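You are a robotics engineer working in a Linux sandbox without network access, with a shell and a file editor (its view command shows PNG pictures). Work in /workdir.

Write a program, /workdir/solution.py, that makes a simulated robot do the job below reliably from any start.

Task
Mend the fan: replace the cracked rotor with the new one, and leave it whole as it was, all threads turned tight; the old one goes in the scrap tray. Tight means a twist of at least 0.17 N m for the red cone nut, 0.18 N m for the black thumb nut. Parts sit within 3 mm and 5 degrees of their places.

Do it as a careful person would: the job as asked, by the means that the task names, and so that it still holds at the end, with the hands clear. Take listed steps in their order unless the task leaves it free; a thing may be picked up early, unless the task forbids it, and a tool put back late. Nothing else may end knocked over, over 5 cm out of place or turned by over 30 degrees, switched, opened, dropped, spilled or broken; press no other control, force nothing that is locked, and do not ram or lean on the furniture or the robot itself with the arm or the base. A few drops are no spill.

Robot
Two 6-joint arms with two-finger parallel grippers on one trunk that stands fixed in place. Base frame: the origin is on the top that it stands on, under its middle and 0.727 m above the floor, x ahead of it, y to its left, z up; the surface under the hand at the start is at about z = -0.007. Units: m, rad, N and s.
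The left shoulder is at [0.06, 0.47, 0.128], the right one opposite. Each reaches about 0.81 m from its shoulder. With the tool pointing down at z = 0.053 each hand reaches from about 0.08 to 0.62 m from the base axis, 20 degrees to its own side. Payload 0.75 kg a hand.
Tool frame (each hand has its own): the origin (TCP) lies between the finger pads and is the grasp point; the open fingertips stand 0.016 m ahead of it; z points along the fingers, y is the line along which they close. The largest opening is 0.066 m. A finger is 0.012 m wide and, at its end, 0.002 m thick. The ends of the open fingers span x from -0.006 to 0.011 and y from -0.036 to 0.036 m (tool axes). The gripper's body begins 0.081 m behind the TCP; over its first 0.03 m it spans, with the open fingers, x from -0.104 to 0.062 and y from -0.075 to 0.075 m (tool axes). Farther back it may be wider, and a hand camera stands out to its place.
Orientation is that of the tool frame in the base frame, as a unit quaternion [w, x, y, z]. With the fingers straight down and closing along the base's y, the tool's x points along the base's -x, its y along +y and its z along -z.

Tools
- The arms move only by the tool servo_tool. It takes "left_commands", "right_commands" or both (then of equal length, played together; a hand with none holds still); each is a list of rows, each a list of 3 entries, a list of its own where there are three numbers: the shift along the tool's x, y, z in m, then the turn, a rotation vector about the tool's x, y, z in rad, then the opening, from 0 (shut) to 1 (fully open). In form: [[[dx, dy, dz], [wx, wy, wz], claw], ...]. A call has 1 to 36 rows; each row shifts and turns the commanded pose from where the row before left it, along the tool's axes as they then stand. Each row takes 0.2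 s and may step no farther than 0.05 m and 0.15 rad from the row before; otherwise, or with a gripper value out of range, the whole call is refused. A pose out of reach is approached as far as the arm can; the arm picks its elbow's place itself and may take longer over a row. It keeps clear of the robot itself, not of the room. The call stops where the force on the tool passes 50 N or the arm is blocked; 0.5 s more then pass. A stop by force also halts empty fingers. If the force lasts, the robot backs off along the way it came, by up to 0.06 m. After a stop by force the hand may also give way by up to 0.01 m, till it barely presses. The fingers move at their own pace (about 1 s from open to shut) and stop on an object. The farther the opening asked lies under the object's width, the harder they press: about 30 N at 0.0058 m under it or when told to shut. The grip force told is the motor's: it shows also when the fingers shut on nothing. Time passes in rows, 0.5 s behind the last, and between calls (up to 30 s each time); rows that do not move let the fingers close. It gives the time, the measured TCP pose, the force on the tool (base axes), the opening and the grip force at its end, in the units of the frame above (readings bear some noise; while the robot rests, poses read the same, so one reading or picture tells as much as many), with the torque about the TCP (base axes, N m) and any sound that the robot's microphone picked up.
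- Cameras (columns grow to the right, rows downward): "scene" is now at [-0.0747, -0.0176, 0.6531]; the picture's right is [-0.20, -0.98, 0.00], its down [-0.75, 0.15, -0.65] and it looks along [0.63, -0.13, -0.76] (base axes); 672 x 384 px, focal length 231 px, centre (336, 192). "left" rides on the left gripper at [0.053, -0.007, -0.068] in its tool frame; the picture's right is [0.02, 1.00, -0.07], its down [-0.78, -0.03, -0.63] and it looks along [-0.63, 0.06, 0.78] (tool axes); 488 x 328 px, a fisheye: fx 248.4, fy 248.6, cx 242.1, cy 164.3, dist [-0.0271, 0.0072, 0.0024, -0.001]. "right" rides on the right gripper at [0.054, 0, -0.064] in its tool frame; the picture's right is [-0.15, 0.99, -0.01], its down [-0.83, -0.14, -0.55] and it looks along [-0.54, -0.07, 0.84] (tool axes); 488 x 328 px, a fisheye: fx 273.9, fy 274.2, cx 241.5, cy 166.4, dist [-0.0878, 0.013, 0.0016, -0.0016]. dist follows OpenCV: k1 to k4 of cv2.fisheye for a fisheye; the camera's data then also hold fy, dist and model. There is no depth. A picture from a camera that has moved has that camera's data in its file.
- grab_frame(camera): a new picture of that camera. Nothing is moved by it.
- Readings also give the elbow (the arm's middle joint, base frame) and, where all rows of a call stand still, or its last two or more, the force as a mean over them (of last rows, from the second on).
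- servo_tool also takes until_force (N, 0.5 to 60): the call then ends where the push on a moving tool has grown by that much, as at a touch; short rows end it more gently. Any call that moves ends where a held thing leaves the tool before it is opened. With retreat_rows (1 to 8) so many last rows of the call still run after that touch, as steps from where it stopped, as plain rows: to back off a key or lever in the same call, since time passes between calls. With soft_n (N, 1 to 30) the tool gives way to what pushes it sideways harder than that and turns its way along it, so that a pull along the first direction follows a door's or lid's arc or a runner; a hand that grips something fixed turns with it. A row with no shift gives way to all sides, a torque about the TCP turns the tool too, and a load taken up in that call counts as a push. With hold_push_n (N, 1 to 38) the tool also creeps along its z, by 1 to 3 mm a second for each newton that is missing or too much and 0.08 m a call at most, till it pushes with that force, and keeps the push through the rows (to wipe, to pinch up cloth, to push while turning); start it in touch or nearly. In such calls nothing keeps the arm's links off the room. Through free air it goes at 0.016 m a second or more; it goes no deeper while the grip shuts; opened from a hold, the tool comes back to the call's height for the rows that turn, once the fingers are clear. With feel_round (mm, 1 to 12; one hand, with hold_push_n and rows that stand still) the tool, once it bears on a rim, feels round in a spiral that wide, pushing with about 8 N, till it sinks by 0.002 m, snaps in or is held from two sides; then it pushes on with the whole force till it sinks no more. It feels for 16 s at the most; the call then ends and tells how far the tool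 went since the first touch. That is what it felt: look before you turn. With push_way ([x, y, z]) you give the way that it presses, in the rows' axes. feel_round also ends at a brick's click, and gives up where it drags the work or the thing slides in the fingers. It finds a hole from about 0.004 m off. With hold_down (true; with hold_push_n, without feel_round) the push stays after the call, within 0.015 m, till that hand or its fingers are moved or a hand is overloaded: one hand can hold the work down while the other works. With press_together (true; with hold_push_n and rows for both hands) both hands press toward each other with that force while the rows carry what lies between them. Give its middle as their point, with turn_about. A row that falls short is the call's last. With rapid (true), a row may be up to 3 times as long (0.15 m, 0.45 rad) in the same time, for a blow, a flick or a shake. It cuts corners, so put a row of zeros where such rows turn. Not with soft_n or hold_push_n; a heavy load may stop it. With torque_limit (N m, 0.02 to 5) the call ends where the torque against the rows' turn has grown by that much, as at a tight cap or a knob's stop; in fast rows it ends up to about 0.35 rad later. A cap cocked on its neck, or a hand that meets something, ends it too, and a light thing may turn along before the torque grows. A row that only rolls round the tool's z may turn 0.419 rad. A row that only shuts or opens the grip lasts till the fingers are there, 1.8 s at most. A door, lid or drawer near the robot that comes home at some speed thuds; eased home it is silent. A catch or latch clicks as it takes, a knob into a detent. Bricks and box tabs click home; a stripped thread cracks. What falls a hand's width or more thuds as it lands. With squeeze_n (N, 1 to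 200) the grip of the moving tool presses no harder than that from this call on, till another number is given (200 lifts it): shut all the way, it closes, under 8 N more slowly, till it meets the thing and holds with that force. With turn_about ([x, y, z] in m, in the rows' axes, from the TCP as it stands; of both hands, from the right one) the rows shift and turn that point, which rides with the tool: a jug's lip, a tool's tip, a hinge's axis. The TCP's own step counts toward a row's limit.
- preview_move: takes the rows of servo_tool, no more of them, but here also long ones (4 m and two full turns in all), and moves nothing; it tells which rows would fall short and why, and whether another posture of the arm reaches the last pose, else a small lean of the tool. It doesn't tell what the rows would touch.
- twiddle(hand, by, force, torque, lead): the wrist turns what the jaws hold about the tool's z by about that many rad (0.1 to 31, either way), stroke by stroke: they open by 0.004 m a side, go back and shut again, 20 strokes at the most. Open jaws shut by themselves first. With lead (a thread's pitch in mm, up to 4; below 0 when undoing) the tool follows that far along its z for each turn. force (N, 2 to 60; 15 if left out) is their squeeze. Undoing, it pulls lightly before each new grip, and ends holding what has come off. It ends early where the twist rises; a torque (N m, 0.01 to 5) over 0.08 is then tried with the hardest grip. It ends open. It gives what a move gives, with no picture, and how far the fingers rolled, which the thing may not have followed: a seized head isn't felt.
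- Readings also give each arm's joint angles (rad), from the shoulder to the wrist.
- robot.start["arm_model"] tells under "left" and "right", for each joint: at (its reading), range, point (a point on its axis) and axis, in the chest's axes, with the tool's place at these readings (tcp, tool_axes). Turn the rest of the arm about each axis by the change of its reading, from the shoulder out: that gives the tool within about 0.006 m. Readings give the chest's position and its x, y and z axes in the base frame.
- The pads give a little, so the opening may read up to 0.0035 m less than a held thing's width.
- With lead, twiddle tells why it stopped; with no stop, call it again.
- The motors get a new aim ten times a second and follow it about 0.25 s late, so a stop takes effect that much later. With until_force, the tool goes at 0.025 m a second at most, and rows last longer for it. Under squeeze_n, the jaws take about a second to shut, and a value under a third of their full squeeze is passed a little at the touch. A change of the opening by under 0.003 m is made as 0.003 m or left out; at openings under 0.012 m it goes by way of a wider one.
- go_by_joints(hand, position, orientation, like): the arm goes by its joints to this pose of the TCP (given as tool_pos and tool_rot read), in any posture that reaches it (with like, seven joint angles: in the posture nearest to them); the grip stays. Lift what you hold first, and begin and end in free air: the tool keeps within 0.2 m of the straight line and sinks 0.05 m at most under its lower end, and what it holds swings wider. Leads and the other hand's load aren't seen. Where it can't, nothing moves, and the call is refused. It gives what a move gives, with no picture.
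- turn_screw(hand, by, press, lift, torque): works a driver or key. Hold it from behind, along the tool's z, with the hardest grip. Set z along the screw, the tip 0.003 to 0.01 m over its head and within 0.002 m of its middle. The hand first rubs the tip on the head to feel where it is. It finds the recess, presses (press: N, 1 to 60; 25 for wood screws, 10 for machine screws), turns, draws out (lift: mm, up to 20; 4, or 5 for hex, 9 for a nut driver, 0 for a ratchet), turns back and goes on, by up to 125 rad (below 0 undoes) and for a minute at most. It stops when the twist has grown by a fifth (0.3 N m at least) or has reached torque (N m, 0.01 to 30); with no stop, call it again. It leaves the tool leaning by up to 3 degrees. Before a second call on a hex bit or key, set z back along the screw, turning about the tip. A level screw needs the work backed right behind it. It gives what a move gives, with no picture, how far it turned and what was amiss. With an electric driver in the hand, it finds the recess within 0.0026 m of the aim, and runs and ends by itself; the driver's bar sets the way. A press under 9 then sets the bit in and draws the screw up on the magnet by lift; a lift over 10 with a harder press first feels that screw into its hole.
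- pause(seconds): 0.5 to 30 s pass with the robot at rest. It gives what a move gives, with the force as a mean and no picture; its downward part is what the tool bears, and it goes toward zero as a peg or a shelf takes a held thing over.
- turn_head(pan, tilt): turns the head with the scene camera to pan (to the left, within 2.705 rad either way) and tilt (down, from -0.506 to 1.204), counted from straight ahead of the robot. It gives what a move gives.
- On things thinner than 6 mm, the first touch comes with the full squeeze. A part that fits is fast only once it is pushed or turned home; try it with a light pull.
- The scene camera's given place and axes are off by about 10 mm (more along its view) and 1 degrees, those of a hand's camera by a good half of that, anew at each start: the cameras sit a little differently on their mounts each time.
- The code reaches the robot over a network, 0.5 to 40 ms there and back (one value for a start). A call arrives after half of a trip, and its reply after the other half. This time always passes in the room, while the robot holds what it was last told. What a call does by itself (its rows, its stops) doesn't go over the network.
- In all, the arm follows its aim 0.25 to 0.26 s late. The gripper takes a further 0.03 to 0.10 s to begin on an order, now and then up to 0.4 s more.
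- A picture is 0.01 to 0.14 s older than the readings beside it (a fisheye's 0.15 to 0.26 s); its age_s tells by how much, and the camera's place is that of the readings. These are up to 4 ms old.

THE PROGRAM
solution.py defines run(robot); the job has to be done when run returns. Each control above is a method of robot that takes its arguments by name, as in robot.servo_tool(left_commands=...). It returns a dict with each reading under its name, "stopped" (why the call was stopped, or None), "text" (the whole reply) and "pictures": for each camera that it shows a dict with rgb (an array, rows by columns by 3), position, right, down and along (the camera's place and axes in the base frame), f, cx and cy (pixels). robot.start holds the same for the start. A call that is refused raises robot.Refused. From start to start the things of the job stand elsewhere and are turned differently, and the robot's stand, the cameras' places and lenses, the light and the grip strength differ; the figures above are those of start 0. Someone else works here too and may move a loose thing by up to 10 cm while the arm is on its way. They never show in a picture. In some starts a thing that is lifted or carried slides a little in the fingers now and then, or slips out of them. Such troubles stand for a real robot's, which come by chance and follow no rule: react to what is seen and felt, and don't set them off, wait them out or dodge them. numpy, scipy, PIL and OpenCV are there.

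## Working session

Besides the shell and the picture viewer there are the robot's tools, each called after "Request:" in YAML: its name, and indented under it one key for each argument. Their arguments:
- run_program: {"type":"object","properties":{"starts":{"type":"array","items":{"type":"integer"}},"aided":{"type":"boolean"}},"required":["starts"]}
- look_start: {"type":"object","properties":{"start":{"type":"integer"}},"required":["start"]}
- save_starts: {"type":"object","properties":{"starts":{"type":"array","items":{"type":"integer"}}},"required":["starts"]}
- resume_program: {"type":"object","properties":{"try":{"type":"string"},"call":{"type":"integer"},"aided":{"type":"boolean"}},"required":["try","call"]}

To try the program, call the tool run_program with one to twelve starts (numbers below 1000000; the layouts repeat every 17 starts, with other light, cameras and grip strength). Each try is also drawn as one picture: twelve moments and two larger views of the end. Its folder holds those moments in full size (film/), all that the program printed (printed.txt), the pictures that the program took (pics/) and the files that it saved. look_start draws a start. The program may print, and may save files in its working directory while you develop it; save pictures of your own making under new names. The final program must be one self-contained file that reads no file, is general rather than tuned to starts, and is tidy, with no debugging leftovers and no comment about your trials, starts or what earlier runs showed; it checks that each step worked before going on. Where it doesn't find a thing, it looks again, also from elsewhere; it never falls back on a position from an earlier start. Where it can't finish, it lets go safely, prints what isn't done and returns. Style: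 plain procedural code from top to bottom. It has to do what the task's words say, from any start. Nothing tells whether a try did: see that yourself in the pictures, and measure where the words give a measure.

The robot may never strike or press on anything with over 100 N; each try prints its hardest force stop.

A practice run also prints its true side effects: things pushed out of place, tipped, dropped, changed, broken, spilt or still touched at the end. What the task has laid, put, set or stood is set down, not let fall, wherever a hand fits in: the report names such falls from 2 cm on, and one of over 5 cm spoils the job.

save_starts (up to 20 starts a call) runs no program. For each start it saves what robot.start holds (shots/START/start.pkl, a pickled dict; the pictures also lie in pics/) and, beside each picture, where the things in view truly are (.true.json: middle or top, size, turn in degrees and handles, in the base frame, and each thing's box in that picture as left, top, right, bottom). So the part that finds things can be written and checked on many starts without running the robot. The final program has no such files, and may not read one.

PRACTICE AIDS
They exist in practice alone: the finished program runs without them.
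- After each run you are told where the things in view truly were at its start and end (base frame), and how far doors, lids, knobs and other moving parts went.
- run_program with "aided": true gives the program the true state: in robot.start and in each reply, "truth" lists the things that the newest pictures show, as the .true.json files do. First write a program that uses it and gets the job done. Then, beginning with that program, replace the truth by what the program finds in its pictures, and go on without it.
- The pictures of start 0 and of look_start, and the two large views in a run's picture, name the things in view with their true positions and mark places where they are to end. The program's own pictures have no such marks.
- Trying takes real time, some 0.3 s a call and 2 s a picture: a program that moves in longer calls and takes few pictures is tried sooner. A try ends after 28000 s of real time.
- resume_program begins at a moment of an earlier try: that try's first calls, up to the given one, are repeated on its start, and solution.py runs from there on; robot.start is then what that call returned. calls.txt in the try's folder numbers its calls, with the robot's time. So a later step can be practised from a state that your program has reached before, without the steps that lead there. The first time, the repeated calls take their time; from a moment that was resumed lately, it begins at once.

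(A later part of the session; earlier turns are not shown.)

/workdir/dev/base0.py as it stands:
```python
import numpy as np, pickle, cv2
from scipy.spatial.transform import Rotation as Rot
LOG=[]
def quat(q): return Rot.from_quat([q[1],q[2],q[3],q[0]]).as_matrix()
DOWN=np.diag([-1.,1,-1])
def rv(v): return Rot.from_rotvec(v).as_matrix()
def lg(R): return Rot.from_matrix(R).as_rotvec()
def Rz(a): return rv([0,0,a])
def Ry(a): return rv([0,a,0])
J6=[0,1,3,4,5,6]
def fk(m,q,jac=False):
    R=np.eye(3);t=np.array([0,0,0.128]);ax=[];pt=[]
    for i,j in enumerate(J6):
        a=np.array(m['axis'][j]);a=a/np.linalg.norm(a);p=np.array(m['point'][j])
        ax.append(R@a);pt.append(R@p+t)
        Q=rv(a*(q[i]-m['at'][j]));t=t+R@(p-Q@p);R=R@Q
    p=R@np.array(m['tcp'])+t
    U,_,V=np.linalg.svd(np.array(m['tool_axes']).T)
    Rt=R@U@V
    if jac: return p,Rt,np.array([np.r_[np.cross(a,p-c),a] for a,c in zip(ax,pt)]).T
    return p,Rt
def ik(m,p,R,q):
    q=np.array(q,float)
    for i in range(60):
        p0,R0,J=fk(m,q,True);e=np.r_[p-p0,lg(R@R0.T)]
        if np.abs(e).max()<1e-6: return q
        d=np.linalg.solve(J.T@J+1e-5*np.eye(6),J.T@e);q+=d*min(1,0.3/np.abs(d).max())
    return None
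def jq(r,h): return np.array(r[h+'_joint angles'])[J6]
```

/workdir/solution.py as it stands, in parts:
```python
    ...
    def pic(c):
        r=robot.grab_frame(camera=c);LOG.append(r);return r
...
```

```bash
cd /workdir; cat > dev/an1.py <<'E'
from base0 import *
np.set_printoptions(precision=1,suppress=True,linewidth=200)
L=pickle.load(open('../runs/004_start2/log.pkl','rb'));M=L[0]['arm_model']
n=0
for r in L:
    if 'cmd' in r:
        h,p,R=r['cmd'];q=jq(r,h);qc=ik(M[h],p,R,q);pf,Rf,J=fk(M[h],q,True)
        tau=J.T@np.r_[r[h+'_wrist_force'],r[h+'_ft_torque']]
        n+=1
        if ('hy' in r and r['hy']%2==0) or (n%10==0): print(h[0],r.get('hy',''),'fk',(pf-r[h+'_tool_pos'])*1e3,'err',(r[h+'_tool_pos']-p)*1e3,'dq',(q-qc)*1e3,'tau',tau*100,r[h+'_gripper_width'])
E
cd dev; python3 an1.py
```

```text
l  fk [0.  0.1 0. ] err [-3.2 -0.2  1.1] dq [ 2.8 -5.8  5.7  6.3  2.4  1.7] tau [  5.9  94.1 252.1  19.2 174.5  11.5] 0.066
l  fk [-0.3 -0.1 -0.4] err [ 2.9 -0.4 -6.3] dq [-1.4 18.1 -6.9 -6.8  2.7  9.4] tau [ -29.7  -77.7 -260.3   -8.8 -182.1    6.3] 0.066
l  fk [-0.1 -0.1 -0.6] err [-1.9  0.1  4.5] dq [  3.3 -15.4  11.7  -0.8  -8.7  -2.4] tau [ 37.6 -78.3   5.    5.8  45.2  -8.6] 0.066
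l  fk [ 0.  -0.5  0.3] err [-1.8 -2.6 -4.2] dq [ 8.4 10.3 -2.2 -3.2 -4.4  1.1] tau [  39.5  -68.8 -257.5   16.5 -155.4   -7.6] 0.066
l  fk [ 0.4  0.2 -0.4] err [1.4 2.3 2.8] dq [-3.2 -3.4 -2.7 -7.   6.3 -2.9] tau [ 11.5 140.2 251.6  11.1 180.7  -9.9] 0.066
l 0 fk [ 0.6 -0.1  0.7] err [0.  1.2 1.4] dq [-2.3 -4.5 -0.3 -0.4  1.4 13.4] tau [-29.6  34.5 190.8 -12.6 129.1   7. ] 0.066
l 2 fk [ 0.1 -0.1  0. ] err [1.4 2.5 1.4] dq [-3.3 -8.5  7.7 -5.4 -4.6  5.4] tau [ -1.8  72.1 204.9  -4.1 124.3   2. ] 0.066
l 3 fk [-0.1 -0.1  0.2] err [1.6 2.5 1.1] dq [-3.3 -7.5  6.7 -5.4 -3.6  1.4] tau [-14.7  40.7 189.9 -11.  124.3   1. ] 0.066
l 4 fk [ 0.3  0.1 -0.2] err [1.8 2.6 1.3] dq [-4.3 -6.5  5.7 -6.4 -1.6  2.4] tau [ 19.1  88.  229.9   0.2 134.3  -3. ] 0.066
l 6 fk [-0.3 -0.2  0.2] err [1.4 2.6 1.4] dq [-1.3 -5.5  2.7 -8.4  2.4  1.4] tau [-36.8 109.6 247.5 -24.8 137.4  -5. ] 0.066
l 8 fk [ 0.   0.5 -0.1] err [1.3 2.8 1.8] dq [ -4.3 -10.5   9.7  -4.4  -2.6   0.4] tau [ 28.1  73.4 203.9   1.8 117.5  -7.1] 0.066
l 10 fk [-0.3  0.3  0.3] err [1.  2.6 2.1] dq [ -2.3 -11.5   8.7  -5.4  -1.6   3.4] tau [-49.3  20.3 151.2 -31.1 110.3  -9. ] 0.066
l 8 fk [-0.4  0.2  0.2] err [-3.  -0.3  1.1] dq [ 5.7 -3.5  0.7  2.6  6.4 11.4] tau [ 20.4  42.2 161.   11.  104.6   2.7] 0.066
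l 7 fk [-0.2  0.5  0.3] err [-3.3 -2.1  0.5] dq [ 9.7  0.5 -3.3 -2.4  5.4 15.4] tau [ 25.3 -10.8 -28.1  16.4 -13.5   9.1] 0.066
l 6 fk [-0.5 -0.2  0.5] err [-3.1 -2.9 -3.1] dq [10.7  4.5  1.7 -0.4 -4.6 12.4] tau [  22.2   26.3 -101.4   21.5  -97.9    5.8] 0.066
l 4 fk [ 0.   0.1 -0.3] err [-2.1 -3.3 -3.7] dq [ 6.7 12.5 -5.3  2.6  1.4  7.4] tau [  19.2   -3.  -226.1   13.8 -176.6    6.1] 0.066
l 2 fk [-0.3 -0.5 -0.2] err [-2.  -2.6 -4.4] dq [ 7.7  8.5  2.7  0.6 -6.6  7.4] tau [   6.7  -12.5 -209.6   10.8 -159.2    5. ] 0.066
l 0 fk [-0.3 -0.3  0.2] err [-1.5 -3.  -4.3] dq [ 6.7  9.5 -0.3  1.6 -5.6  4.4] tau [  22.4   -9.5 -215.3   15.8 -165.3    7. ] 0.066
l -2 fk [-0.1 -0.1  0.5] err [-2.2 -3.5 -3.8] dq [ 7.7  8.5 -1.3  2.6 -4.6  5.4] tau [  15.8  -28.9 -178.2   14.1 -123.1    1. ] 0.066
l -3 fk [-0.3 -0.2  0.5] err [-1.6 -3.2 -4.4] dq [ 6.7 12.5 -5.3  2.6  1.4  9.4] tau [ 35.4  56.3 -58.3  25.1 -81.5   7.1] 0.066
l -4 fk [0.2 0.4 0.6] err [-1.6 -3.2 -5.1] dq [ 4.7 16.5 -9.3  3.6  7.4  8.4] tau [ 30.8  70.7 -39.6  21.8 -71.9   9. ] 0.066
l -6 fk [-0.1  0.1 -0.4] err [-1.6 -3.7 -4.1] dq [ 5.7 14.5 -6.3  4.6  1.4  7.4] tau [ -11.4  -14.5 -195.9   -1.8 -143.3    3.9] 0.066
l -8 fk [-0.  -0.1  0.3] err [-1.6 -3.3 -5. ] dq [ 6.7 13.5 -4.3  1.6  0.4  8.4] tau [  30.9    4.4 -145.4   18.3 -122.9    4.3] 0.066
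l -10 fk [-0.1 -0.3  0.1] err [-1.6 -3.9 -3.9] dq [ 6.7 14.5 -8.3  4.6  1.4  6.4] tau [  40.7  -26.3 -217.8   21.8 -156.4   10. ] 0.066
l -8 fk [-0.4 -0.1 -0.3] err [ 1.2  0.4 -3. ] dq [-1.3  5.5  2.7 -1.4 -1.6 -1.6] tau [ 12.5  26.  -43.2  -1.  -45.8  -5.2] 0.066
l -7 fk [ 0.1 -0.  -0.1] err [ 2.   1.5 -2.6] dq [-4.3  1.5  6.7 -3.4 -6.6 -3.6] tau [-36.8  43.1  -8.7 -21.4 -29.6  -6.1] 0.066
l -6 fk [0.2 0.  0.1] err [ 1.3  3.5 -1.3] dq [-6.3 -2.5  7.7 -2.4  1.4 -4.6] tau [ 16.7  65.2 195.3   0.1 116.4 -10. ] 0.066
l -4 fk [-0.2  0.2 -0.3] err [1.8 3.6 1.3] dq [ -7.3 -10.5  11.7  -1.4  -4.6  -5.6] tau [-20.4  81.5 188.2 -15.3 101.1  -7. ] 0.066
l -2 fk [-0.5  0.   0.2] err [2.  3.5 0.6] dq [-6.3 -8.5  9.7 -2.4 -2.6 -3.6] tau [-31.4  63.  230.4 -16.6 146.4  -6. ] 0.066
l 0 fk [-0.   0.4  0.1] err [1.1 2.7 1.2] dq [-4.3 -7.5  6.7 -3.4  0.4  1.4] tau [-18.   80.5 230.9 -12.8 138.3  -3. ] 0.066
r  fk [-0.  -0.1  0.2] err [-1.9  0.8  3.2] dq [  2.2 -12.6   2.1   4.5  -0.8   3. ] tau [-10.9 -25.1  -3.4  -2.3   6.5   6. ] 0.016
r  fk [-0.1  0.5  0. ] err [  3.3   0.5 -14.6] dq [-1.7 30.5 -4.1 -8.9  6.4  4.8] tau [  6.6 149.2  69.1   1.4 -19.5   7.1] 0.066
r  fk [0.7 0.1 0.8] err [ 2.4 -0.2 -0.4] dq [ -2.9  16.8 -32.4  -6.3  19.1   6. ] tau [-16.5  49.4 139.5   1.5 143.8   6.7] 0.066
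r  fk [-0.4  0.1  0.2] err [-1.4  5.2 -9.8] dq [  9.8  44.1 -48.7  -6.3  24.3  -6.2] tau [  29.6   -4.1 -143.9    7.3 -177.5   -7.7] 0.066
r  fk [-0.1 -0.  -0.5] err [ 2.  -0.1 -2. ] dq [ -1.7  21.2 -28.   -5.4  23.8   1.4] tau [-13.7 147.4 227.2   6.2 153.7   6.2] 0.066
r  fk [ 0.3  0.2 -0.1] err [-3.6  2.2 -0.2] dq [  8.9  35.7 -67.7  -5.1  42.3 -11.3] tau [  28.6 -123.6 -113.2    9.6  -73.7  -12.9] 0.066
```

```bash
cd /workdir/dev; cat > vis0.py <<'E'
from base0 import *
def proj(pic,Pc):
    Pc=np.asarray(Pc,float);r=np.hypot(Pc[...,0],Pc[...,1])+1e-12
    if 'dist' in pic:
        t=np.arctan2(r,Pc[...,2]);k=pic['dist'];t2=t*t
        s=t*(1+t2*(k[0]+t2*(k[1]+t2*(k[2]+t2*k[3]))))/r
    else: s=1/Pc[...,2]
    return np.stack([pic['cx']+pic['f']*s*Pc[...,0],pic['cy']+pic.get('fy',pic['f'])*s*Pc[...,1]],-1)
def campose(pic):
    U,_,V=np.linalg.svd(np.array([pic['right'],pic['down'],pic['along']]).T);return np.array(pic['position']),U@V
def dots(im,uv,col,z=1,r=1):
    for u in uv:
        if np.all(np.abs(u)<3000): cv2.circle(im,(int((u[0]+.5)*z*16-8),int((u[1]+.5)*z*16-8)),int(r*16),col,-1,cv2.LINE_AA,4)
def tile(ims,n):
    ims=list(ims)
    while len(ims)%n: ims.append(ims[0]*0)
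    return np.vstack([np.hstack(ims[i:i+n]) for i in range(0,len(ims),n)])
E
cat > an2.py <<'E'
from vis0 import *
L=pickle.load(open('../runs/004_start2/log.pkl','rb'))
T={t['name']:t for t in L[0]['truth']};f=T['exhaust fan frame'];k=f['size'][0]/0.19
o=np.r_[f['centre'][:2],T['wire guard']['foot_top_z'][0]];Rf=Rz(np.radians(f['yaw']))
t=np.linspace(-1,1,30);P=np.vstack([np.c_[t,t*0+s,t*0] for s in(-1,1)]+[np.c_[t*0+s,t,t*0] for s in(-1,1)])*0.095*k
ims=[]
for r in L[1:]:
    for c,p in r.get('pictures',{}).items():
        im=p['rgb'][...,::-1].copy();cp,cR=campose(p)
        dots(im,proj(p,(P@Rf.T+o-cp)@cR),(0,255,0));ims.append(im[::-1,::-1])
cv2.imwrite('../pics/a.png',tile([ims[i] for i in (1,5,6,7,8,9,30,34,35,36,37,38)],4))
E
python3 an2.py
```

```text
(no output)
```

View /workdir/pics/a.png

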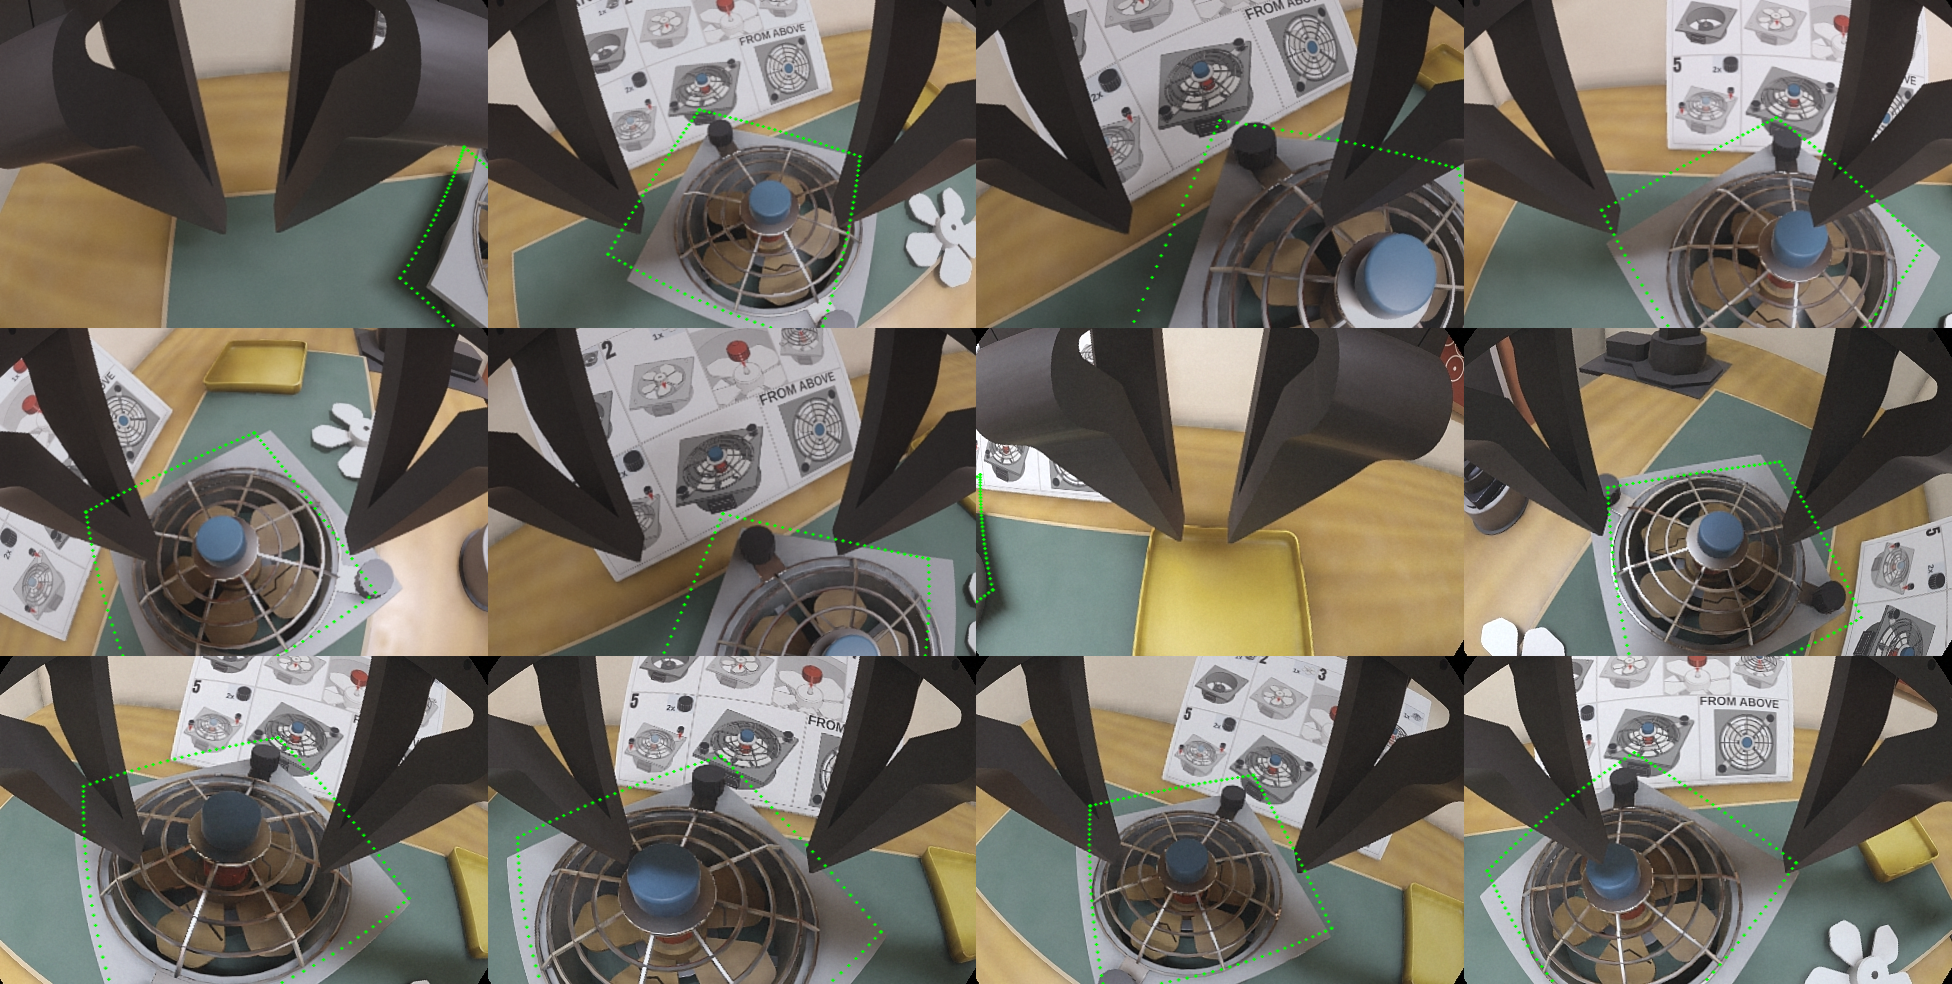

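```bash
cd /workdir/dev; cat > an3.py <<'E'
from vis0 import *
np.set_printoptions(precision=4,suppress=True,linewidth=200)
L=pickle.load(open('../runs/004_start2/log.pkl','rb'));M=L[0]['arm_model']
ims=[]
for r in L[1:]:
    if 'cmd' in r: last=r
    for c,p in r.get('pictures',{}).items():
        im=p['rgb'][...,::-1].copy();cp,cR=campose(p);tp,tR=fk(M[c],jq(last,c))
        if len(ims)%6==0: print(c,tR.T@(cp-last[c+'_tool_pos']),lg(tR.T@cR),last[c+'_gripper_width'])
        im=(255*(im/255.)**0.6).astype(np.uint8)
        ims.append(im)
cv2.imwrite('../pics/a.png',cv2.resize(tile([ims[i] for i in (29,31,33,2)],2),None,fx=2,fy=2,interpolation=cv2.INTER_CUBIC))
for s in range(8):
    d=pickle.load(open(f'../shots/{s}/start.pkl','rb'))
    for c in('left','right'):
        cp,cR=campose(d['pictures'][c]);tp,tR=fk(d['arm_model'][c],jq(d,c));print(s,c,tR.T@(cp-d[c+'_tool_pos']),lg(tR.T@cR))
E
python3 an3.py
```

```text
left [ 0.0508 -0.0043 -0.0673] [-0.5367 -0.4448  1.5292] 0.0
left [ 0.0508 -0.0044 -0.0669] [-0.5377 -0.4452  1.528 ] 0.066
left [ 0.0506 -0.0044 -0.0672] [-0.5376 -0.445   1.528 ] 0.066
left [ 0.0507 -0.0045 -0.067 ] [-0.5382 -0.4444  1.5281] 0.066
left [ 0.0508 -0.0043 -0.0672] [-0.5374 -0.4458  1.5294] 0.066
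right [ 0.0511 -0.0035 -0.0642] [-0.4818 -0.5111  1.4678] 0.016
right [ 0.0512 -0.0032 -0.064 ] [-0.4816 -0.5126  1.467 ] 0.066
right [ 0.051  -0.0038 -0.0642] [-0.4817 -0.5105  1.467 ] 0.066
right [ 0.0514 -0.0036 -0.0638] [-0.4832 -0.5123  1.4669] 0.066
right [ 0.0513 -0.0036 -0.0639] [-0.4826 -0.5134  1.4671] 0.066
0 left [ 0.054  -0.0064 -0.0679] [-0.5898 -0.4773  1.5096]
0 right [ 0.0538 -0.0003 -0.0638] [-0.4445 -0.4887  1.6747]
1 left [ 0.0566  0.002  -0.067 ] [-0.4894 -0.4185  1.5063]
1 right [ 0.053   0.0038 -0.068 ] [-0.5215 -0.5598  1.4984]
2 left [ 0.0504 -0.0043 -0.0673] [-0.5374 -0.4438  1.5299]
2 right [ 0.0511 -0.0032 -0.0639] [-0.4814 -0.5128  1.4676]
3 left [ 0.0507 -0.0009 -0.065 ] [-0.5587 -0.489   1.341 ]
3 right [ 0.0437  0.0074 -0.0619] [-0.3816 -0.4744  1.5263]
4 left [ 0.0454 -0.0039 -0.0622] [-0.5145 -0.4924  1.4093]
4 right [ 0.047   0.0059 -0.0667] [-0.5375 -0.5446  1.5605]
5 left [ 0.0555 -0.002  -0.0683] [-0.5117 -0.5621  1.5063]
5 right [ 0.0504  0.0051 -0.0634] [-0.4456 -0.5534  1.6406]
6 left [ 0.0551 -0.0079 -0.0654] [-0.4926 -0.3739  1.4923]
6 right [ 0.0441  0.0056 -0.0628] [-0.4243 -0.4699  1.5088]
7 left [ 0.0464 -0.0042 -0.0652] [-0.5062 -0.5205  1.4704]
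7 right [ 0.0509  0.0008 -0.0666] [-0.4293 -0.4656  1.4727]
```

View /workdir/pics/a.png

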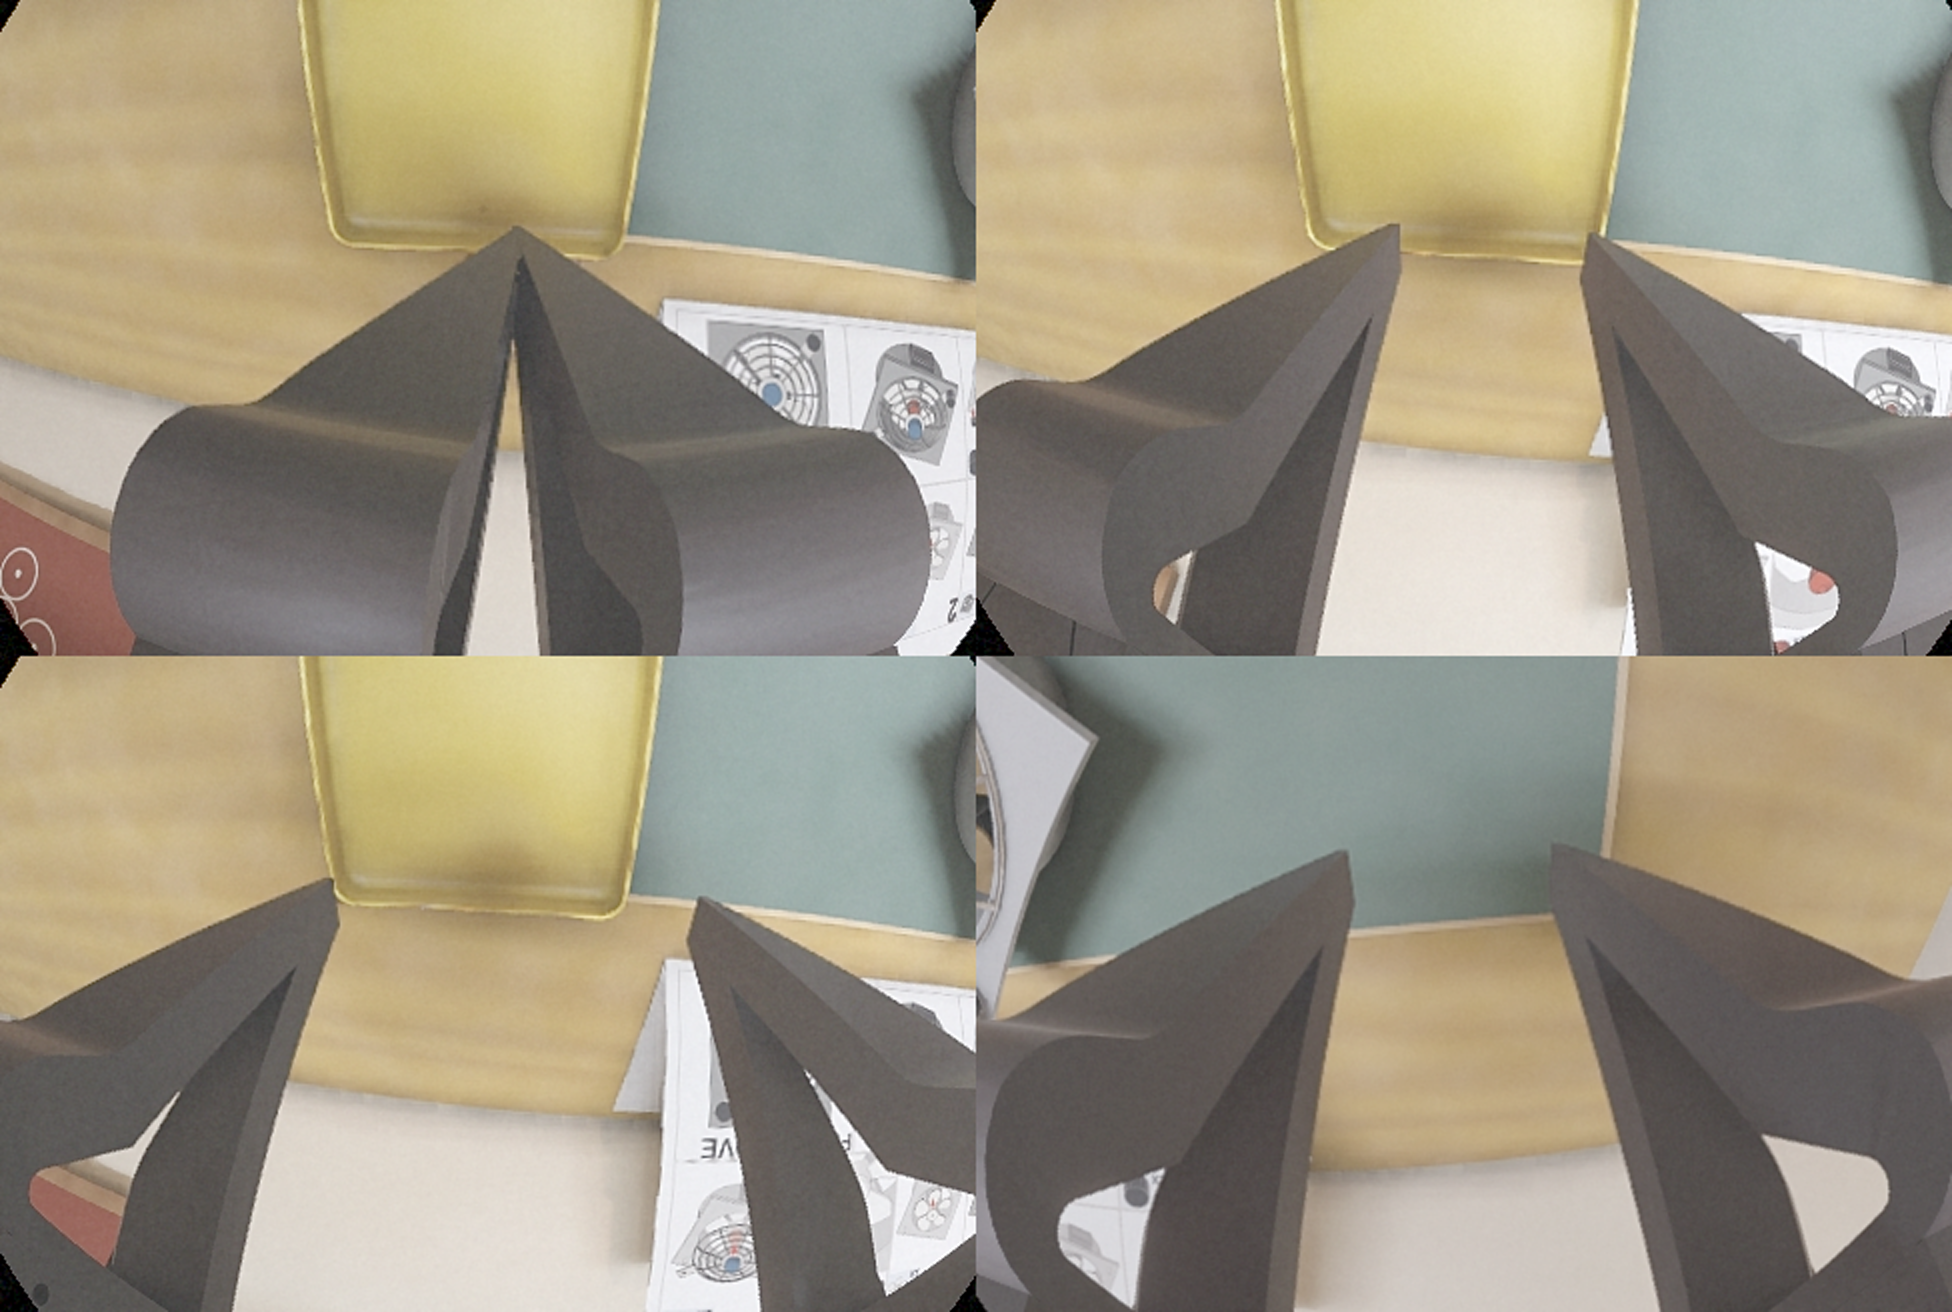

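```bash
cd /workdir/dev; cat >> vis0.py <<'E'
from scipy.optimize import least_squares
from scipy import ndimage as ndi
def rays(pic,uv):
    uv=np.asarray(uv,float);x=(uv[...,0]-pic['cx'])/pic['f'];y=(uv[...,1]-pic['cy'])/pic.get('fy',pic['f'])
    d=np.hypot(x,y)+1e-12
    if 'dist' in pic:
        k=pic['dist'];t=d.copy()
        for i in range(12): t2=t*t;t=d/(1+t2*(k[0]+t2*(k[1]+t2*(k[2]+t2*k[3]))))
    else: t=np.arctan(d)
    return np.stack([np.sin(t)*x/d,np.sin(t)*y/d,np.cos(t)],-1)
def samp(im,uv):
    uv=uv.astype(np.float32);return cv2.remap(im,uv[...,0],uv[...,1],cv2.INTER_LINEAR,borderMode=cv2.BORDER_REPLICATE)
def pics_of(run):
    L=pickle.load(open(f'../runs/{run}/log.pkl','rb'));out=[];last=L[0]
    for r in L[1:]:
        if 'left_tool_pos' in r: last=r
        for c,p in r.get('pictures',{}).items(): out.append((c,p,last))
    return L[0],out
E
cat > an4.py <<'E'
from vis0 import *
np.set_printoptions(precision=2,suppress=True,linewidth=200)
sets=[]
def mount(s,c):
    cp,cR=campose(s['pictures'][c]);m=s['arm_model'][c];tp,tR=fk(m,jq(s,c));return tR.T@(cp-s[c+'_tool_pos']),tR.T@cR
for run in('004_start2','004_start6'):
    s,P=pics_of(run)
    for c,i0 in(('left',0),('right',29)):
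        sets.append((mount(s,c),[(P[i][1],P[i][2][c+'_gripper_width']) for i in range(i0+1,i0+5)]))
(t,R),pp=sets[1]
print([w for p,w in pp])
def tri(obs):
    A=[];b=[]
    for (p,w),sg,uv in obs:
        d=R@rays(p,np.array(uv)/2);o=t-np.array([0,sg*w/2,0]);S=np.diag([1,sg,1]);d=S@d;o=S@o
        N=np.eye(3)-np.outer(d,d);A.append(N);b.append(N@o)
    return np.linalg.lstsq(np.vstack(A),np.hstack(b),rcond=None)[0]*1e3
print('B',tri([(pp[1],-1,(425,272)),(pp[1],1,(604,281)),(pp[3],-1,(339,269)),(pp[3],1,(687,285))]))
print('C',tri([(pp[1],-1,(424,225)),(pp[1],1,(613,233)),(pp[3],-1,(333,222)),(pp[3],1,(700,240))]))
print('E',tri([(pp[1],-1,(110,381)),(pp[1],1,(900,411)),(pp[3],-1,(22,362)),((pp[1][0],0),1,(790,425)),((pp[1][0],0),-1,(262,402))]))
print('F',tri([(pp[1],-1,(50,381)),((pp[1][0],0),1,(868,432)),((pp[1][0],0),-1,(190,407))]))
for s in range(17):
    d=pickle.load(open(f'../shots/{s}/start.pkl','rb'))
    for c in('left','right'): sets.append((mount(d,c),[(d['pictures'][c],0.066)]))
def fpts(g,w):
    A=[g[0],g[1],-30];B=[g[2],g[3],g[4]];C=[g[5],g[3],g[4]];D=[g[5],g[6],g[4]];E=[g[7],g[8],-28]
    P=[];T=[]
    for a,b,n,lo,hi in((A,B,16,0,.95),(B,C,8,.2,.8),(D,E,16,.05,.9)):
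        a=np.array(a)/1e3;b=np.array(b)/1e3;u=np.linspace(lo,hi,n)[:,None];P.append(a+(b-a)*u);T.append(u*0+(b-a))
    P=np.vstack(P)+[0,w/2,0];T=np.vstack(T);S=np.array([1,-1,1])
    return np.vstack([P,P*S]),np.vstack([T,-T*S])
def uvs(g,x,mt,p,w,nrm=False):
    P,T=fpts(g,w);t=mt[0]+x[:3]/1e3;R=rv(np.radians(x[3:]))@mt[1]
    uv=proj(p,(P-t)@R)
    if not nrm: return uv
    d=proj(p,(P+T*1e-3-t)@R)-uv;d/=np.linalg.norm(d,axis=1)[:,None];return uv,np.c_[d[:,1],-d[:,0]]
g=np.array([-25,1.5,-6,0,16,6,2,26,12.]);X=np.zeros((len(sets),6));SG=np.r_[4,4,4,.5,.5,.5]
for it,Rr in enumerate((30,30,15,8,4,3,3)):
    obs=[]
    for x,(mt,pp) in zip(X,sets):
        o=[]
        for p,w in pp:
            im=cv2.GaussianBlur(p['rgb'].astype(np.float32).mean(2),(0,0),0.7)
            if Rr>3: im=np.log(np.minimum(im,90)+10)
            uv,n=uvs(g,x,mt,p,w,True);ts=np.arange(-Rr-1,Rr+1.1,.25)
            pr=samp(im,uv[:,None]+n[:,None]*ts[None,:,None]);gr=ndi.gaussian_filter1d(pr,2,axis=1,order=1);j=gr.argmax(1)
            o.append((uv+n*ts[j][:,None],n))
        obs.append(o)
    def res1(g,x,i):
        mt,pp=sets[i];r=np.hstack([((uvs(g,x,mt,p,w)-o[0])*o[1]).sum(1) for (p,w),o in zip(pp,obs[i])]);c=Rr/6
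        return np.r_[np.sign(r)*np.sqrt(np.log1p((r/c)**2)),x/SG]
    from scipy.sparse import lil_matrix
    ns=[len(res1(g,X[i],i)) for i in range(len(sets))];sp=lil_matrix((sum(ns),9+X.size));sp[:,:9]=1;a=0
    for i,n in enumerate(ns): sp[a:a+n,9+6*i:15+6*i]=1;a+=n
    o=least_squares(lambda v:np.hstack([res1(v[:9],v[9+6*i:15+6*i],i) for i in range(len(sets))]),np.r_[g,X.ravel()],jac_sparsity=sp,max_nfev=25,x_scale='jac')
    g=o.x[:9];X=o.x[9:].reshape(-1,6);print(Rr,g,np.median(np.abs(o.fun))*Rr/6)
print(X[:12]);print(X.mean(0),X.std(0))
print([round(float(np.median(np.abs(res1(g,X[i],i)))),2) for i in range(len(sets))])
pickle.dump((g,X),open('fing.pkl','wb'))
E
time python3 an4.py
```

```text
[0.016, 0.033, 0.049, 0.066]
B [ 0.24  0.09 16.43]
C [10.56 -0.13 15.64]
E [ 21.39  22.27 -37.41]
F [ 26.42  24.67 -43.35]
30 [-19.23   6.11  -0.36   0.4   14.56   9.58   2.98  19.87  20.7 ] 0.9022778500486263
30 [-17.53   5.2   -0.39   0.09  15.8    9.02   2.2   18.11  20.57] 0.3568594076151361
15 [-17.17   4.96  -0.48   0.13  15.91   9.07   2.1   18.07  20.77] 0.2524163935703676
8 [-17.01   4.88  -0.42   0.09  15.81   9.14   2.02  18.02  20.91] 0.21764438518477114
4 [-16.9    4.82  -0.38   0.06  15.73   9.19   1.94  18.02  20.9 ] 0.21777660022870626
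3 [-17.11   4.6   -0.51  -0.05  15.87   9.33   1.97  18.11  21.11] 0.11786469920643879
3 [-17.07   4.59  -0.51  -0.05  15.78   9.32   1.99  18.08  21.08] 0.052460945077556186
[[-6.26  2.77  2.54 -0.4  -0.16  0.28]
 [-0.06  0.03 -0.17 -0.24 -0.62  0.02]
 [-3.7  -7.36 -1.98 -0.62 -0.31 -0.2 ]
 [ 0.52  6.34  1.98  0.12  0.33  0.35]
 [ 2.83  2.45  1.48  0.16  0.28 -0.11]
 [ 0.6   1.15  7.8   0.44  0.56  0.18]
 [ 6.66 -4.6  -5.62  0.15  0.24 -0.59]
 [-3.48  0.6   7.36  0.51 -0.29 -0.19]
 [-6.3   2.79  2.58 -0.37 -0.16  0.28]
 [ 0.02  0.29 -0.11 -0.1  -0.71  0.09]
 [-0.51  1.29  1.8   0.07  0.17 -0.5 ]
 [ 0.71 -3.48 -3.7  -0.2   0.4   0.65]]
[ 0.    0.03  0.01 -0.09 -0.01  0.13] [4.73 3.38 5.61 0.38 0.33 0.35]
[0.09, 0.43, 0.07, 0.06, 0.01, 0.04, 0.07, 0.07, 0.11, 0.06, 0.18, 0.25, 0.14, 0.08, 0.3, 0.05, 0.07, 0.05, 0.18, 0.35, 0.29, 0.36, 0.1, 0.1, 0.19, 0.34, 0.07, 0.09, 0.07, 0.06, 0.34, 0.09, 0.09, 0.1, 0.09, 0.37, 0.07, 0.06]
real	0m7.695s
user	0m7.589s
sys	0m0.177s
```

```bash
cd /workdir/dev; cat > an5.py <<'E'
from vis0 import *
import sys
np.set_printoptions(precision=2,suppress=True,linewidth=200)
g,X=pickle.load(open('fing.pkl','rb'))
def mount(s,c):
    cp,cR=campose(s['pictures'][c]);m=s['arm_model'][c];tp,tR=fk(m,np.array(m['at'])[J6]);return tR.T@(cp-tp),tR.T@cR
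def fmask(p,mt,w):
    O=np.array([[-30,8,-66],[-17,4.6,-30],[-.5,0,15.8],[9.3,0,15.8],[9.3,2,15.8],[19.5,24,-35],[26,26,-42],[36,30,-50],[30,60,-66],[-30,60,-66]])/1e3+[0,w/2,0]
    O=np.vstack([np.linspace(a,b,8) for a,b in zip(O,np.roll(O,-1,0))]);m=np.zeros(p['rgb'].shape[:2],np.uint8)
    for sg in(1,-1): cv2.fillPoly(m,[proj(p,(O*[1,sg,1]-mt[0])@mt[1]).round().astype(np.int32)],1)
    m[:2]=1;m[-2:]=1;m[:,:2]=1;m[:,-2:]=1
    return cv2.dilate(m,np.ones((7,7),np.uint8))
ALL=[];ims=[]
for ri,run in enumerate(('004_start2','004_start6')):
    s,P=pics_of(run);T={t['name']:t for t in s['truth']};f=T['exhaust fan frame'];k=f['size'][0]/0.19
    nn=[t['centre'] for t in s['truth'] if t['name']=='black thumb nut'];d=np.subtract(nn[1],nn[0]);yaw=np.arctan2(d[1],d[0])-np.pi/4
    o=np.r_[f['centre'][:2],T['wire guard']['foot_top_z'][0]];Rf=Rz(yaw);B=T['fan repair board']
    knob=np.r_[o[:2],T['wire guard']['foot_top_z'][1]-0.007]
    V=[]
    for hi,(c,i0) in enumerate((('left',5),('right',34))):
        x=X[ri*2+hi];m0=mount(s,c);mt=(m0[0]+x[:3]/1e3,rv(np.radians(x[3:]))@m0[1]);m=s['arm_model'][c];vs=[]
        for _,p,r in P[i0:i0+24]:
            cp,cR=campose(p);tR=cR@m0[1].T;q=ik(m,cp-tR@m0[0],tR,jq(r,c))
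            a=cv2.GaussianBlur(p['rgb'].astype(np.float32),(0,0),1.2)+8;bl=((a[...,2]/a[...,0]>1.25)&(a[...,2]>a[...,1]*1.05)).astype(np.uint8)
            n,lab,st,ce=cv2.connectedComponentsWithStats(bl);fm=fmask(p,mt,0.066)
            j=1+st[1:,4].argmax() if n>1 else 0
            vs.append(dict(p=p,q=q,r=r,c=c,m=m,mt=mt,fm=fm,blue=ce[j] if n>1 and st[j,4]>500 else None))
        def cam(v,dq):
            tp,tR=fk(m,v['q']+dq);return tp+tR@mt[0],tR@mt[1]
        def res(dq):
            return np.hstack([proj(v['p'],(knob-cam(v,dq)[0])@cam(v,dq)[1])-v['blue'] for v in vs if v['blue'] is not None]+[dq/0.03*3])
        sol=least_squares(res,np.zeros(6),loss='soft_l1',f_scale=3);print(run,c,np.degrees(sol.x),np.median(np.abs(sol.fun)))
        for v in vs: v['cam']=cam(v,sol.x);v['x']=np.zeros(6)
        V+=vs
    G=np.r_[B['centre'][0]*1e3,B['centre'][1]*1e3,B['yaw'],B['size'][0]*500-7,B['size'][1]*500-7,4,0]
    def model(G,cp):
        Ps=[];Ts=[];u=np.linspace(-.97,.97,40)
        for i in range(4):
            Q=Rf@Rz(i*np.pi/2);near=(Q.T@(cp-o))[0]>0.095*k
            Ps.append(np.c_[u*0+0.095*k,u*.095*k,u*0-near*G[5]*k/1e3]@Q.T+o);Ts.append(np.tile(Q[:,1],(40,1)))
        for i in range(4):
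            Q=Rz(np.radians(G[2])+i*np.pi/2);a,b=(G[3],G[4]) if i%2==0 else(G[4],G[3])
            Ps.append(np.c_[u*0+a,u*b,u*0+G[6]]/1e3@Q.T+[G[0]/1e3,G[1]/1e3,B['foot_top_z'][1]]);Ts.append(np.tile(Q[:,1],(40,1)))
        return np.vstack(Ps),np.vstack(Ts)
    def uvs(G,v,x,nrm=False):
        Pw,Tw=model(G,v['cam'][0]);t=v['cam'][0]+x[:3]/1e3;R=rv(np.radians(x[3:]))@v['cam'][1];uv=proj(v['p'],(Pw-t)@R)
        if not nrm: return uv
        d=proj(v['p'],(Pw+Tw*1e-3-t)@R)-uv;d/=np.linalg.norm(d,axis=1)[:,None]
        ok=v['fm'][np.clip(uv[:,1].round().astype(int),0,327),np.clip(uv[:,0].round().astype(int),0,487)]==0
        ok&=((Pw-t)@R)[:,2]>0
        for zz,rad in((0,0),(-.035,1),(-.065,1)):
            h=((t+(Pw-t)*((o[2]+zz-t[2])/(Pw[:,2]-t[2]))[:,None]-o)@Rf)[:,:2]
            ok[160:]&=(np.linalg.norm(h,axis=1,ord=2 if rad else np.inf)>0.1*k)[160:]
        return uv,np.c_[-d[:,1],d[:,0]],ok
    SG=np.r_[4,4,4,1.5,1.5,1.5]
    for Rr in(12,8,6,4,3,2,2):
        for v in V:
            uv,n,ok=uvs(G,v,v['x'],True);ts=np.arange(-Rr-3,Rr+3.1,.25);im=v['p']['rgb'].astype(np.float32)
            pr=sum(samp(im,uv[:,None]+n[:,None]*ts[None,:,None]+a*n[:,None,::-1]*[1,-1]) for a in(-2,-1,0,1,2))/5
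            gr=ndi.gaussian_filter1d(pr,3,axis=1,order=1)*4;sc=np.linalg.norm(gr,axis=2)
            sc[160:]=np.maximum(gr[160:,:,0]-(gr[160:,:,1]*0.8 if Rr>3 else 0),0)
            sc*=(np.abs(ts)<=Rr);j=sc.argmax(1);ok&=(sc.max(1)>3)&(np.abs(ts[j])<Rr)
            v['obs']=(uv+n*ts[j][:,None],n,ok)
        def res1(G,v,x):
            a,n,ok=v['obs'];r=((uvs(G,v,x)-a)*n).sum(1)[ok];c=Rr/5
            return np.r_[np.sign(r)*np.sqrt(np.log1p((r/c)**2)),x/SG]
        for it in range(4):
            N=7+6*len(V);H=np.eye(N)*1e-2;b=np.zeros(N)
            for i,v in enumerate(V):
                a,n,ok=v['obs'];z=np.r_[G,v['x']];F=lambda z:((uvs(z[:7],v,z[7:])-a)*n).sum(1)[ok]
                r=F(z);J=np.array([(F(z+e*1e-3)-r)*1e3 for e in np.eye(13)]).T;c=Rr/5;w=1/(c*c+r*r);ix=np.r_[0:7,7+6*i:13+6*i]
                h=(J.T*w)@J+np.diag(np.r_[np.zeros(7),SG**-2]);H[np.ix_(ix,ix)]+=h;b[ix]-=(J.T*w)@r+np.r_[np.zeros(7),v['x']/SG**2];v['H']=h[7:,7:];v['res']=r
            d=np.linalg.solve(H,b);G=G+d[:7]
            for i,v in enumerate(V): v['x']=v['x']+d[7+6*i:13+6*i]
    print(G,B,np.median(np.abs(np.hstack([v['res'] for v in V]))))
    for i,v in enumerate(V):
        if i%3==0: print(v['c'],v['x'],np.sqrt(np.diag(np.linalg.inv(v['H']))),len(v['res']),np.mean(np.abs(v['res'])<.5).round(2))
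        if i%8==0:
            im=v['p']['rgb'][...,::-1].copy();uv,n,ok=uvs(G,v,v['x'],True);im[v['fm']>0]+=30;dots(im,uv[ok],(0,0,255));ims.append(im)
        v['true']=(v['cam'][0]+v['x'][:3]/1e3,rv(np.radians(v['x'][3:]))@v['cam'][1])
    ALL.append(V)
cv2.imwrite('../pics/a.png',tile(ims,4));pickle.dump(ALL,open('views.pkl','wb'))
E
time python3 an5.py
```

```text
004_start2 left [ 1.37  0.44 -0.96 -4.91  1.12  0.11] 1.5889827959049951
004_start2 right [ 1.76  0.38 -0.02 -4.42 -1.41  4.04] 2.7900855466667664
[311.11  -2.23 -91.62 403.82 137.12   4.56  -1.07] {'name': 'fan repair board', 'centre': [0.311, -0.002, 0.003], 'size': [0.819, 0.285, 0.009], 'yaw': -92.0, 'tilt': 0, 'foot_top_z': [-0.001, 0.008]} 0.013042917465861854
left [ 3.63 -1.04 -1.32 -0.1   0.65 -0.18] [0.32 0.21 0.19 0.03 0.07 0.04] 141 0.97
left [ 2.93 -2.18 -1.65 -0.    0.68 -0.08] [0.32 0.16 0.17 0.03 0.07 0.04] 134 0.9
left [ 2.47 -2.15 -1.35  0.    0.58  0.02] [0.33 0.37 0.12 0.08 0.07 0.06] 89 0.94
left [  0.53 -15.11  -1.2    2.65   0.06   1.35] [0.44 0.18 0.19 0.03 0.1  0.06] 98 0.81
left [ 2.5  -1.35 -0.98 -0.22  0.45 -0.17] [0.57 0.34 0.14 0.06 0.12 0.04] 103 0.94
left [ 3.44 -0.88 -1.02 -0.01  0.61 -0.07] [0.3  0.2  0.2  0.04 0.08 0.04] 111 0.96
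left [ 1.51 -2.27 -1.97 -0.06  0.5  -0.04] [0.27 0.16 0.16 0.04 0.07 0.04] 126 0.94
left [ 3.95 -1.47 -0.61 -0.1   0.66 -0.19] [0.35 0.21 0.19 0.04 0.07 0.04] 133 0.95
right [-3.14  2.23  0.92 -0.68 -0.59 -1.11] [0.32 0.15 0.16 0.03 0.06 0.04] 141 0.97
right [-1.14  4.07 -0.53 -0.76 -0.78 -1.31] [0.31 0.22 0.22 0.04 0.07 0.04] 138 0.93
right [-1.37  3.07  0.19 -0.7  -0.69 -0.99] [0.27 0.13 0.11 0.03 0.06 0.05] 101 0.97
right [-1.42  4.05 -0.25 -0.71 -0.73 -1.18] [0.37 0.2  0.15 0.03 0.07 0.04] 129 0.98
right [-2.09  2.53  0.64 -0.61 -0.52 -1.12] [0.3  0.13 0.12 0.02 0.06 0.04] 120 0.98
right [-0.49  3.49 -1.1  -0.83 -0.77 -0.97] [0.3  0.23 0.23 0.04 0.09 0.06] 113 0.93
right [-1.46  3.54 -0.18 -0.63 -0.85 -1.07] [0.2  0.16 0.14 0.03 0.05 0.04] 162 0.89
right [-2.19  2.9   0.65 -0.7  -0.72 -1.03] [0.25 0.11 0.13 0.03 0.06 0.04] 131 0.97
004_start6 left [ 0.42  0.14 -0.17 -0.95  0.14 -0.02] 0.8268260553715692
004_start6 right [ 0.86 -0.03 -0.13 -0.72 -1.07  4.65] 0.7626847605390878
[304.92 -39.16 -84.68 391.48 137.75  -0.33  -0.23] {'name': 'fan repair board', 'centre': [0.305, -0.039, 0.002], 'size': [0.796, 0.287, 0.008], 'yaw': -85.0, 'tilt': 0, 'foot_top_z': [-0.002, 0.006]} 0.01569253298932526
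left [ 1.07 -0.81 -0.51 -0.3  -0.12  0.37] [0.26 0.14 0.16 0.02 0.06 0.03] 198 0.99
left [-0.66 -1.32 -0.93 -0.37 -0.11  0.37] [0.31 0.18 0.18 0.04 0.07 0.04] 152 0.98
left [ 1.13  0.11 -0.28 -0.28 -0.17  0.4 ] [0.52 0.17 0.15 0.03 0.09 0.04] 147 0.97
left [-0.87 -1.02 -0.49 -0.36  0.01  0.44] [0.31 0.14 0.13 0.03 0.07 0.03] 157 0.92
left [ 1.52 -0.   -0.34 -0.35 -0.15  0.35] [0.39 0.15 0.1  0.03 0.09 0.04] 118 1.0
left [ 0.58 -1.56 -0.63 -0.22 -0.16  0.42] [0.24 0.25 0.11 0.06 0.06 0.03] 115 0.99
left [-0.58 -1.27 -0.59 -0.28  0.07  0.43] [0.35 0.14 0.15 0.03 0.07 0.04] 172 0.95
left [ 0.7  -1.13 -0.18 -0.39 -0.07  0.39] [0.41 0.27 0.16 0.07 0.11 0.04] 111 0.94
right [ 0.86 -1.63 -0.74  0.91 -0.04 -0.9 ] [0.57 0.2  0.17 0.05 0.12 0.05] 102 0.96
right [-0.61 -1.22 -0.87  0.94  0.06 -0.95] [0.32 0.17 0.14 0.04 0.07 0.04] 156 0.97
right [ 0.59 -0.22 -0.27  0.77  0.01 -0.94] [0.23 0.31 0.12 0.08 0.06 0.06] 94 0.94
right [ 1.25 -1.43 -0.09  0.86  0.02 -0.94] [0.47 0.45 0.11 0.11 0.11 0.08] 78 0.91
right [ 1.78 -0.96  0.45  0.81  0.01 -1.  ] [0.39 0.15 0.12 0.03 0.08 0.03] 154 0.97
right [ 0.48 -0.11  0.16  0.93  0.22 -0.97] [0.2  0.19 0.15 0.04 0.05 0.03] 135 0.99
right [-0.39 -1.04 -0.73  0.93  0.05 -0.98] [0.28 0.17 0.12 0.04 0.07 0.04] 124 0.96
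right [ 0.83 -1.16 -0.04  0.78 -0.07 -1.03] [0.25 0.16 0.12 0.03 0.06 0.03] 133 0.96
real	0m14.669s
user	0m14.089s
sys	0m0.426s
```

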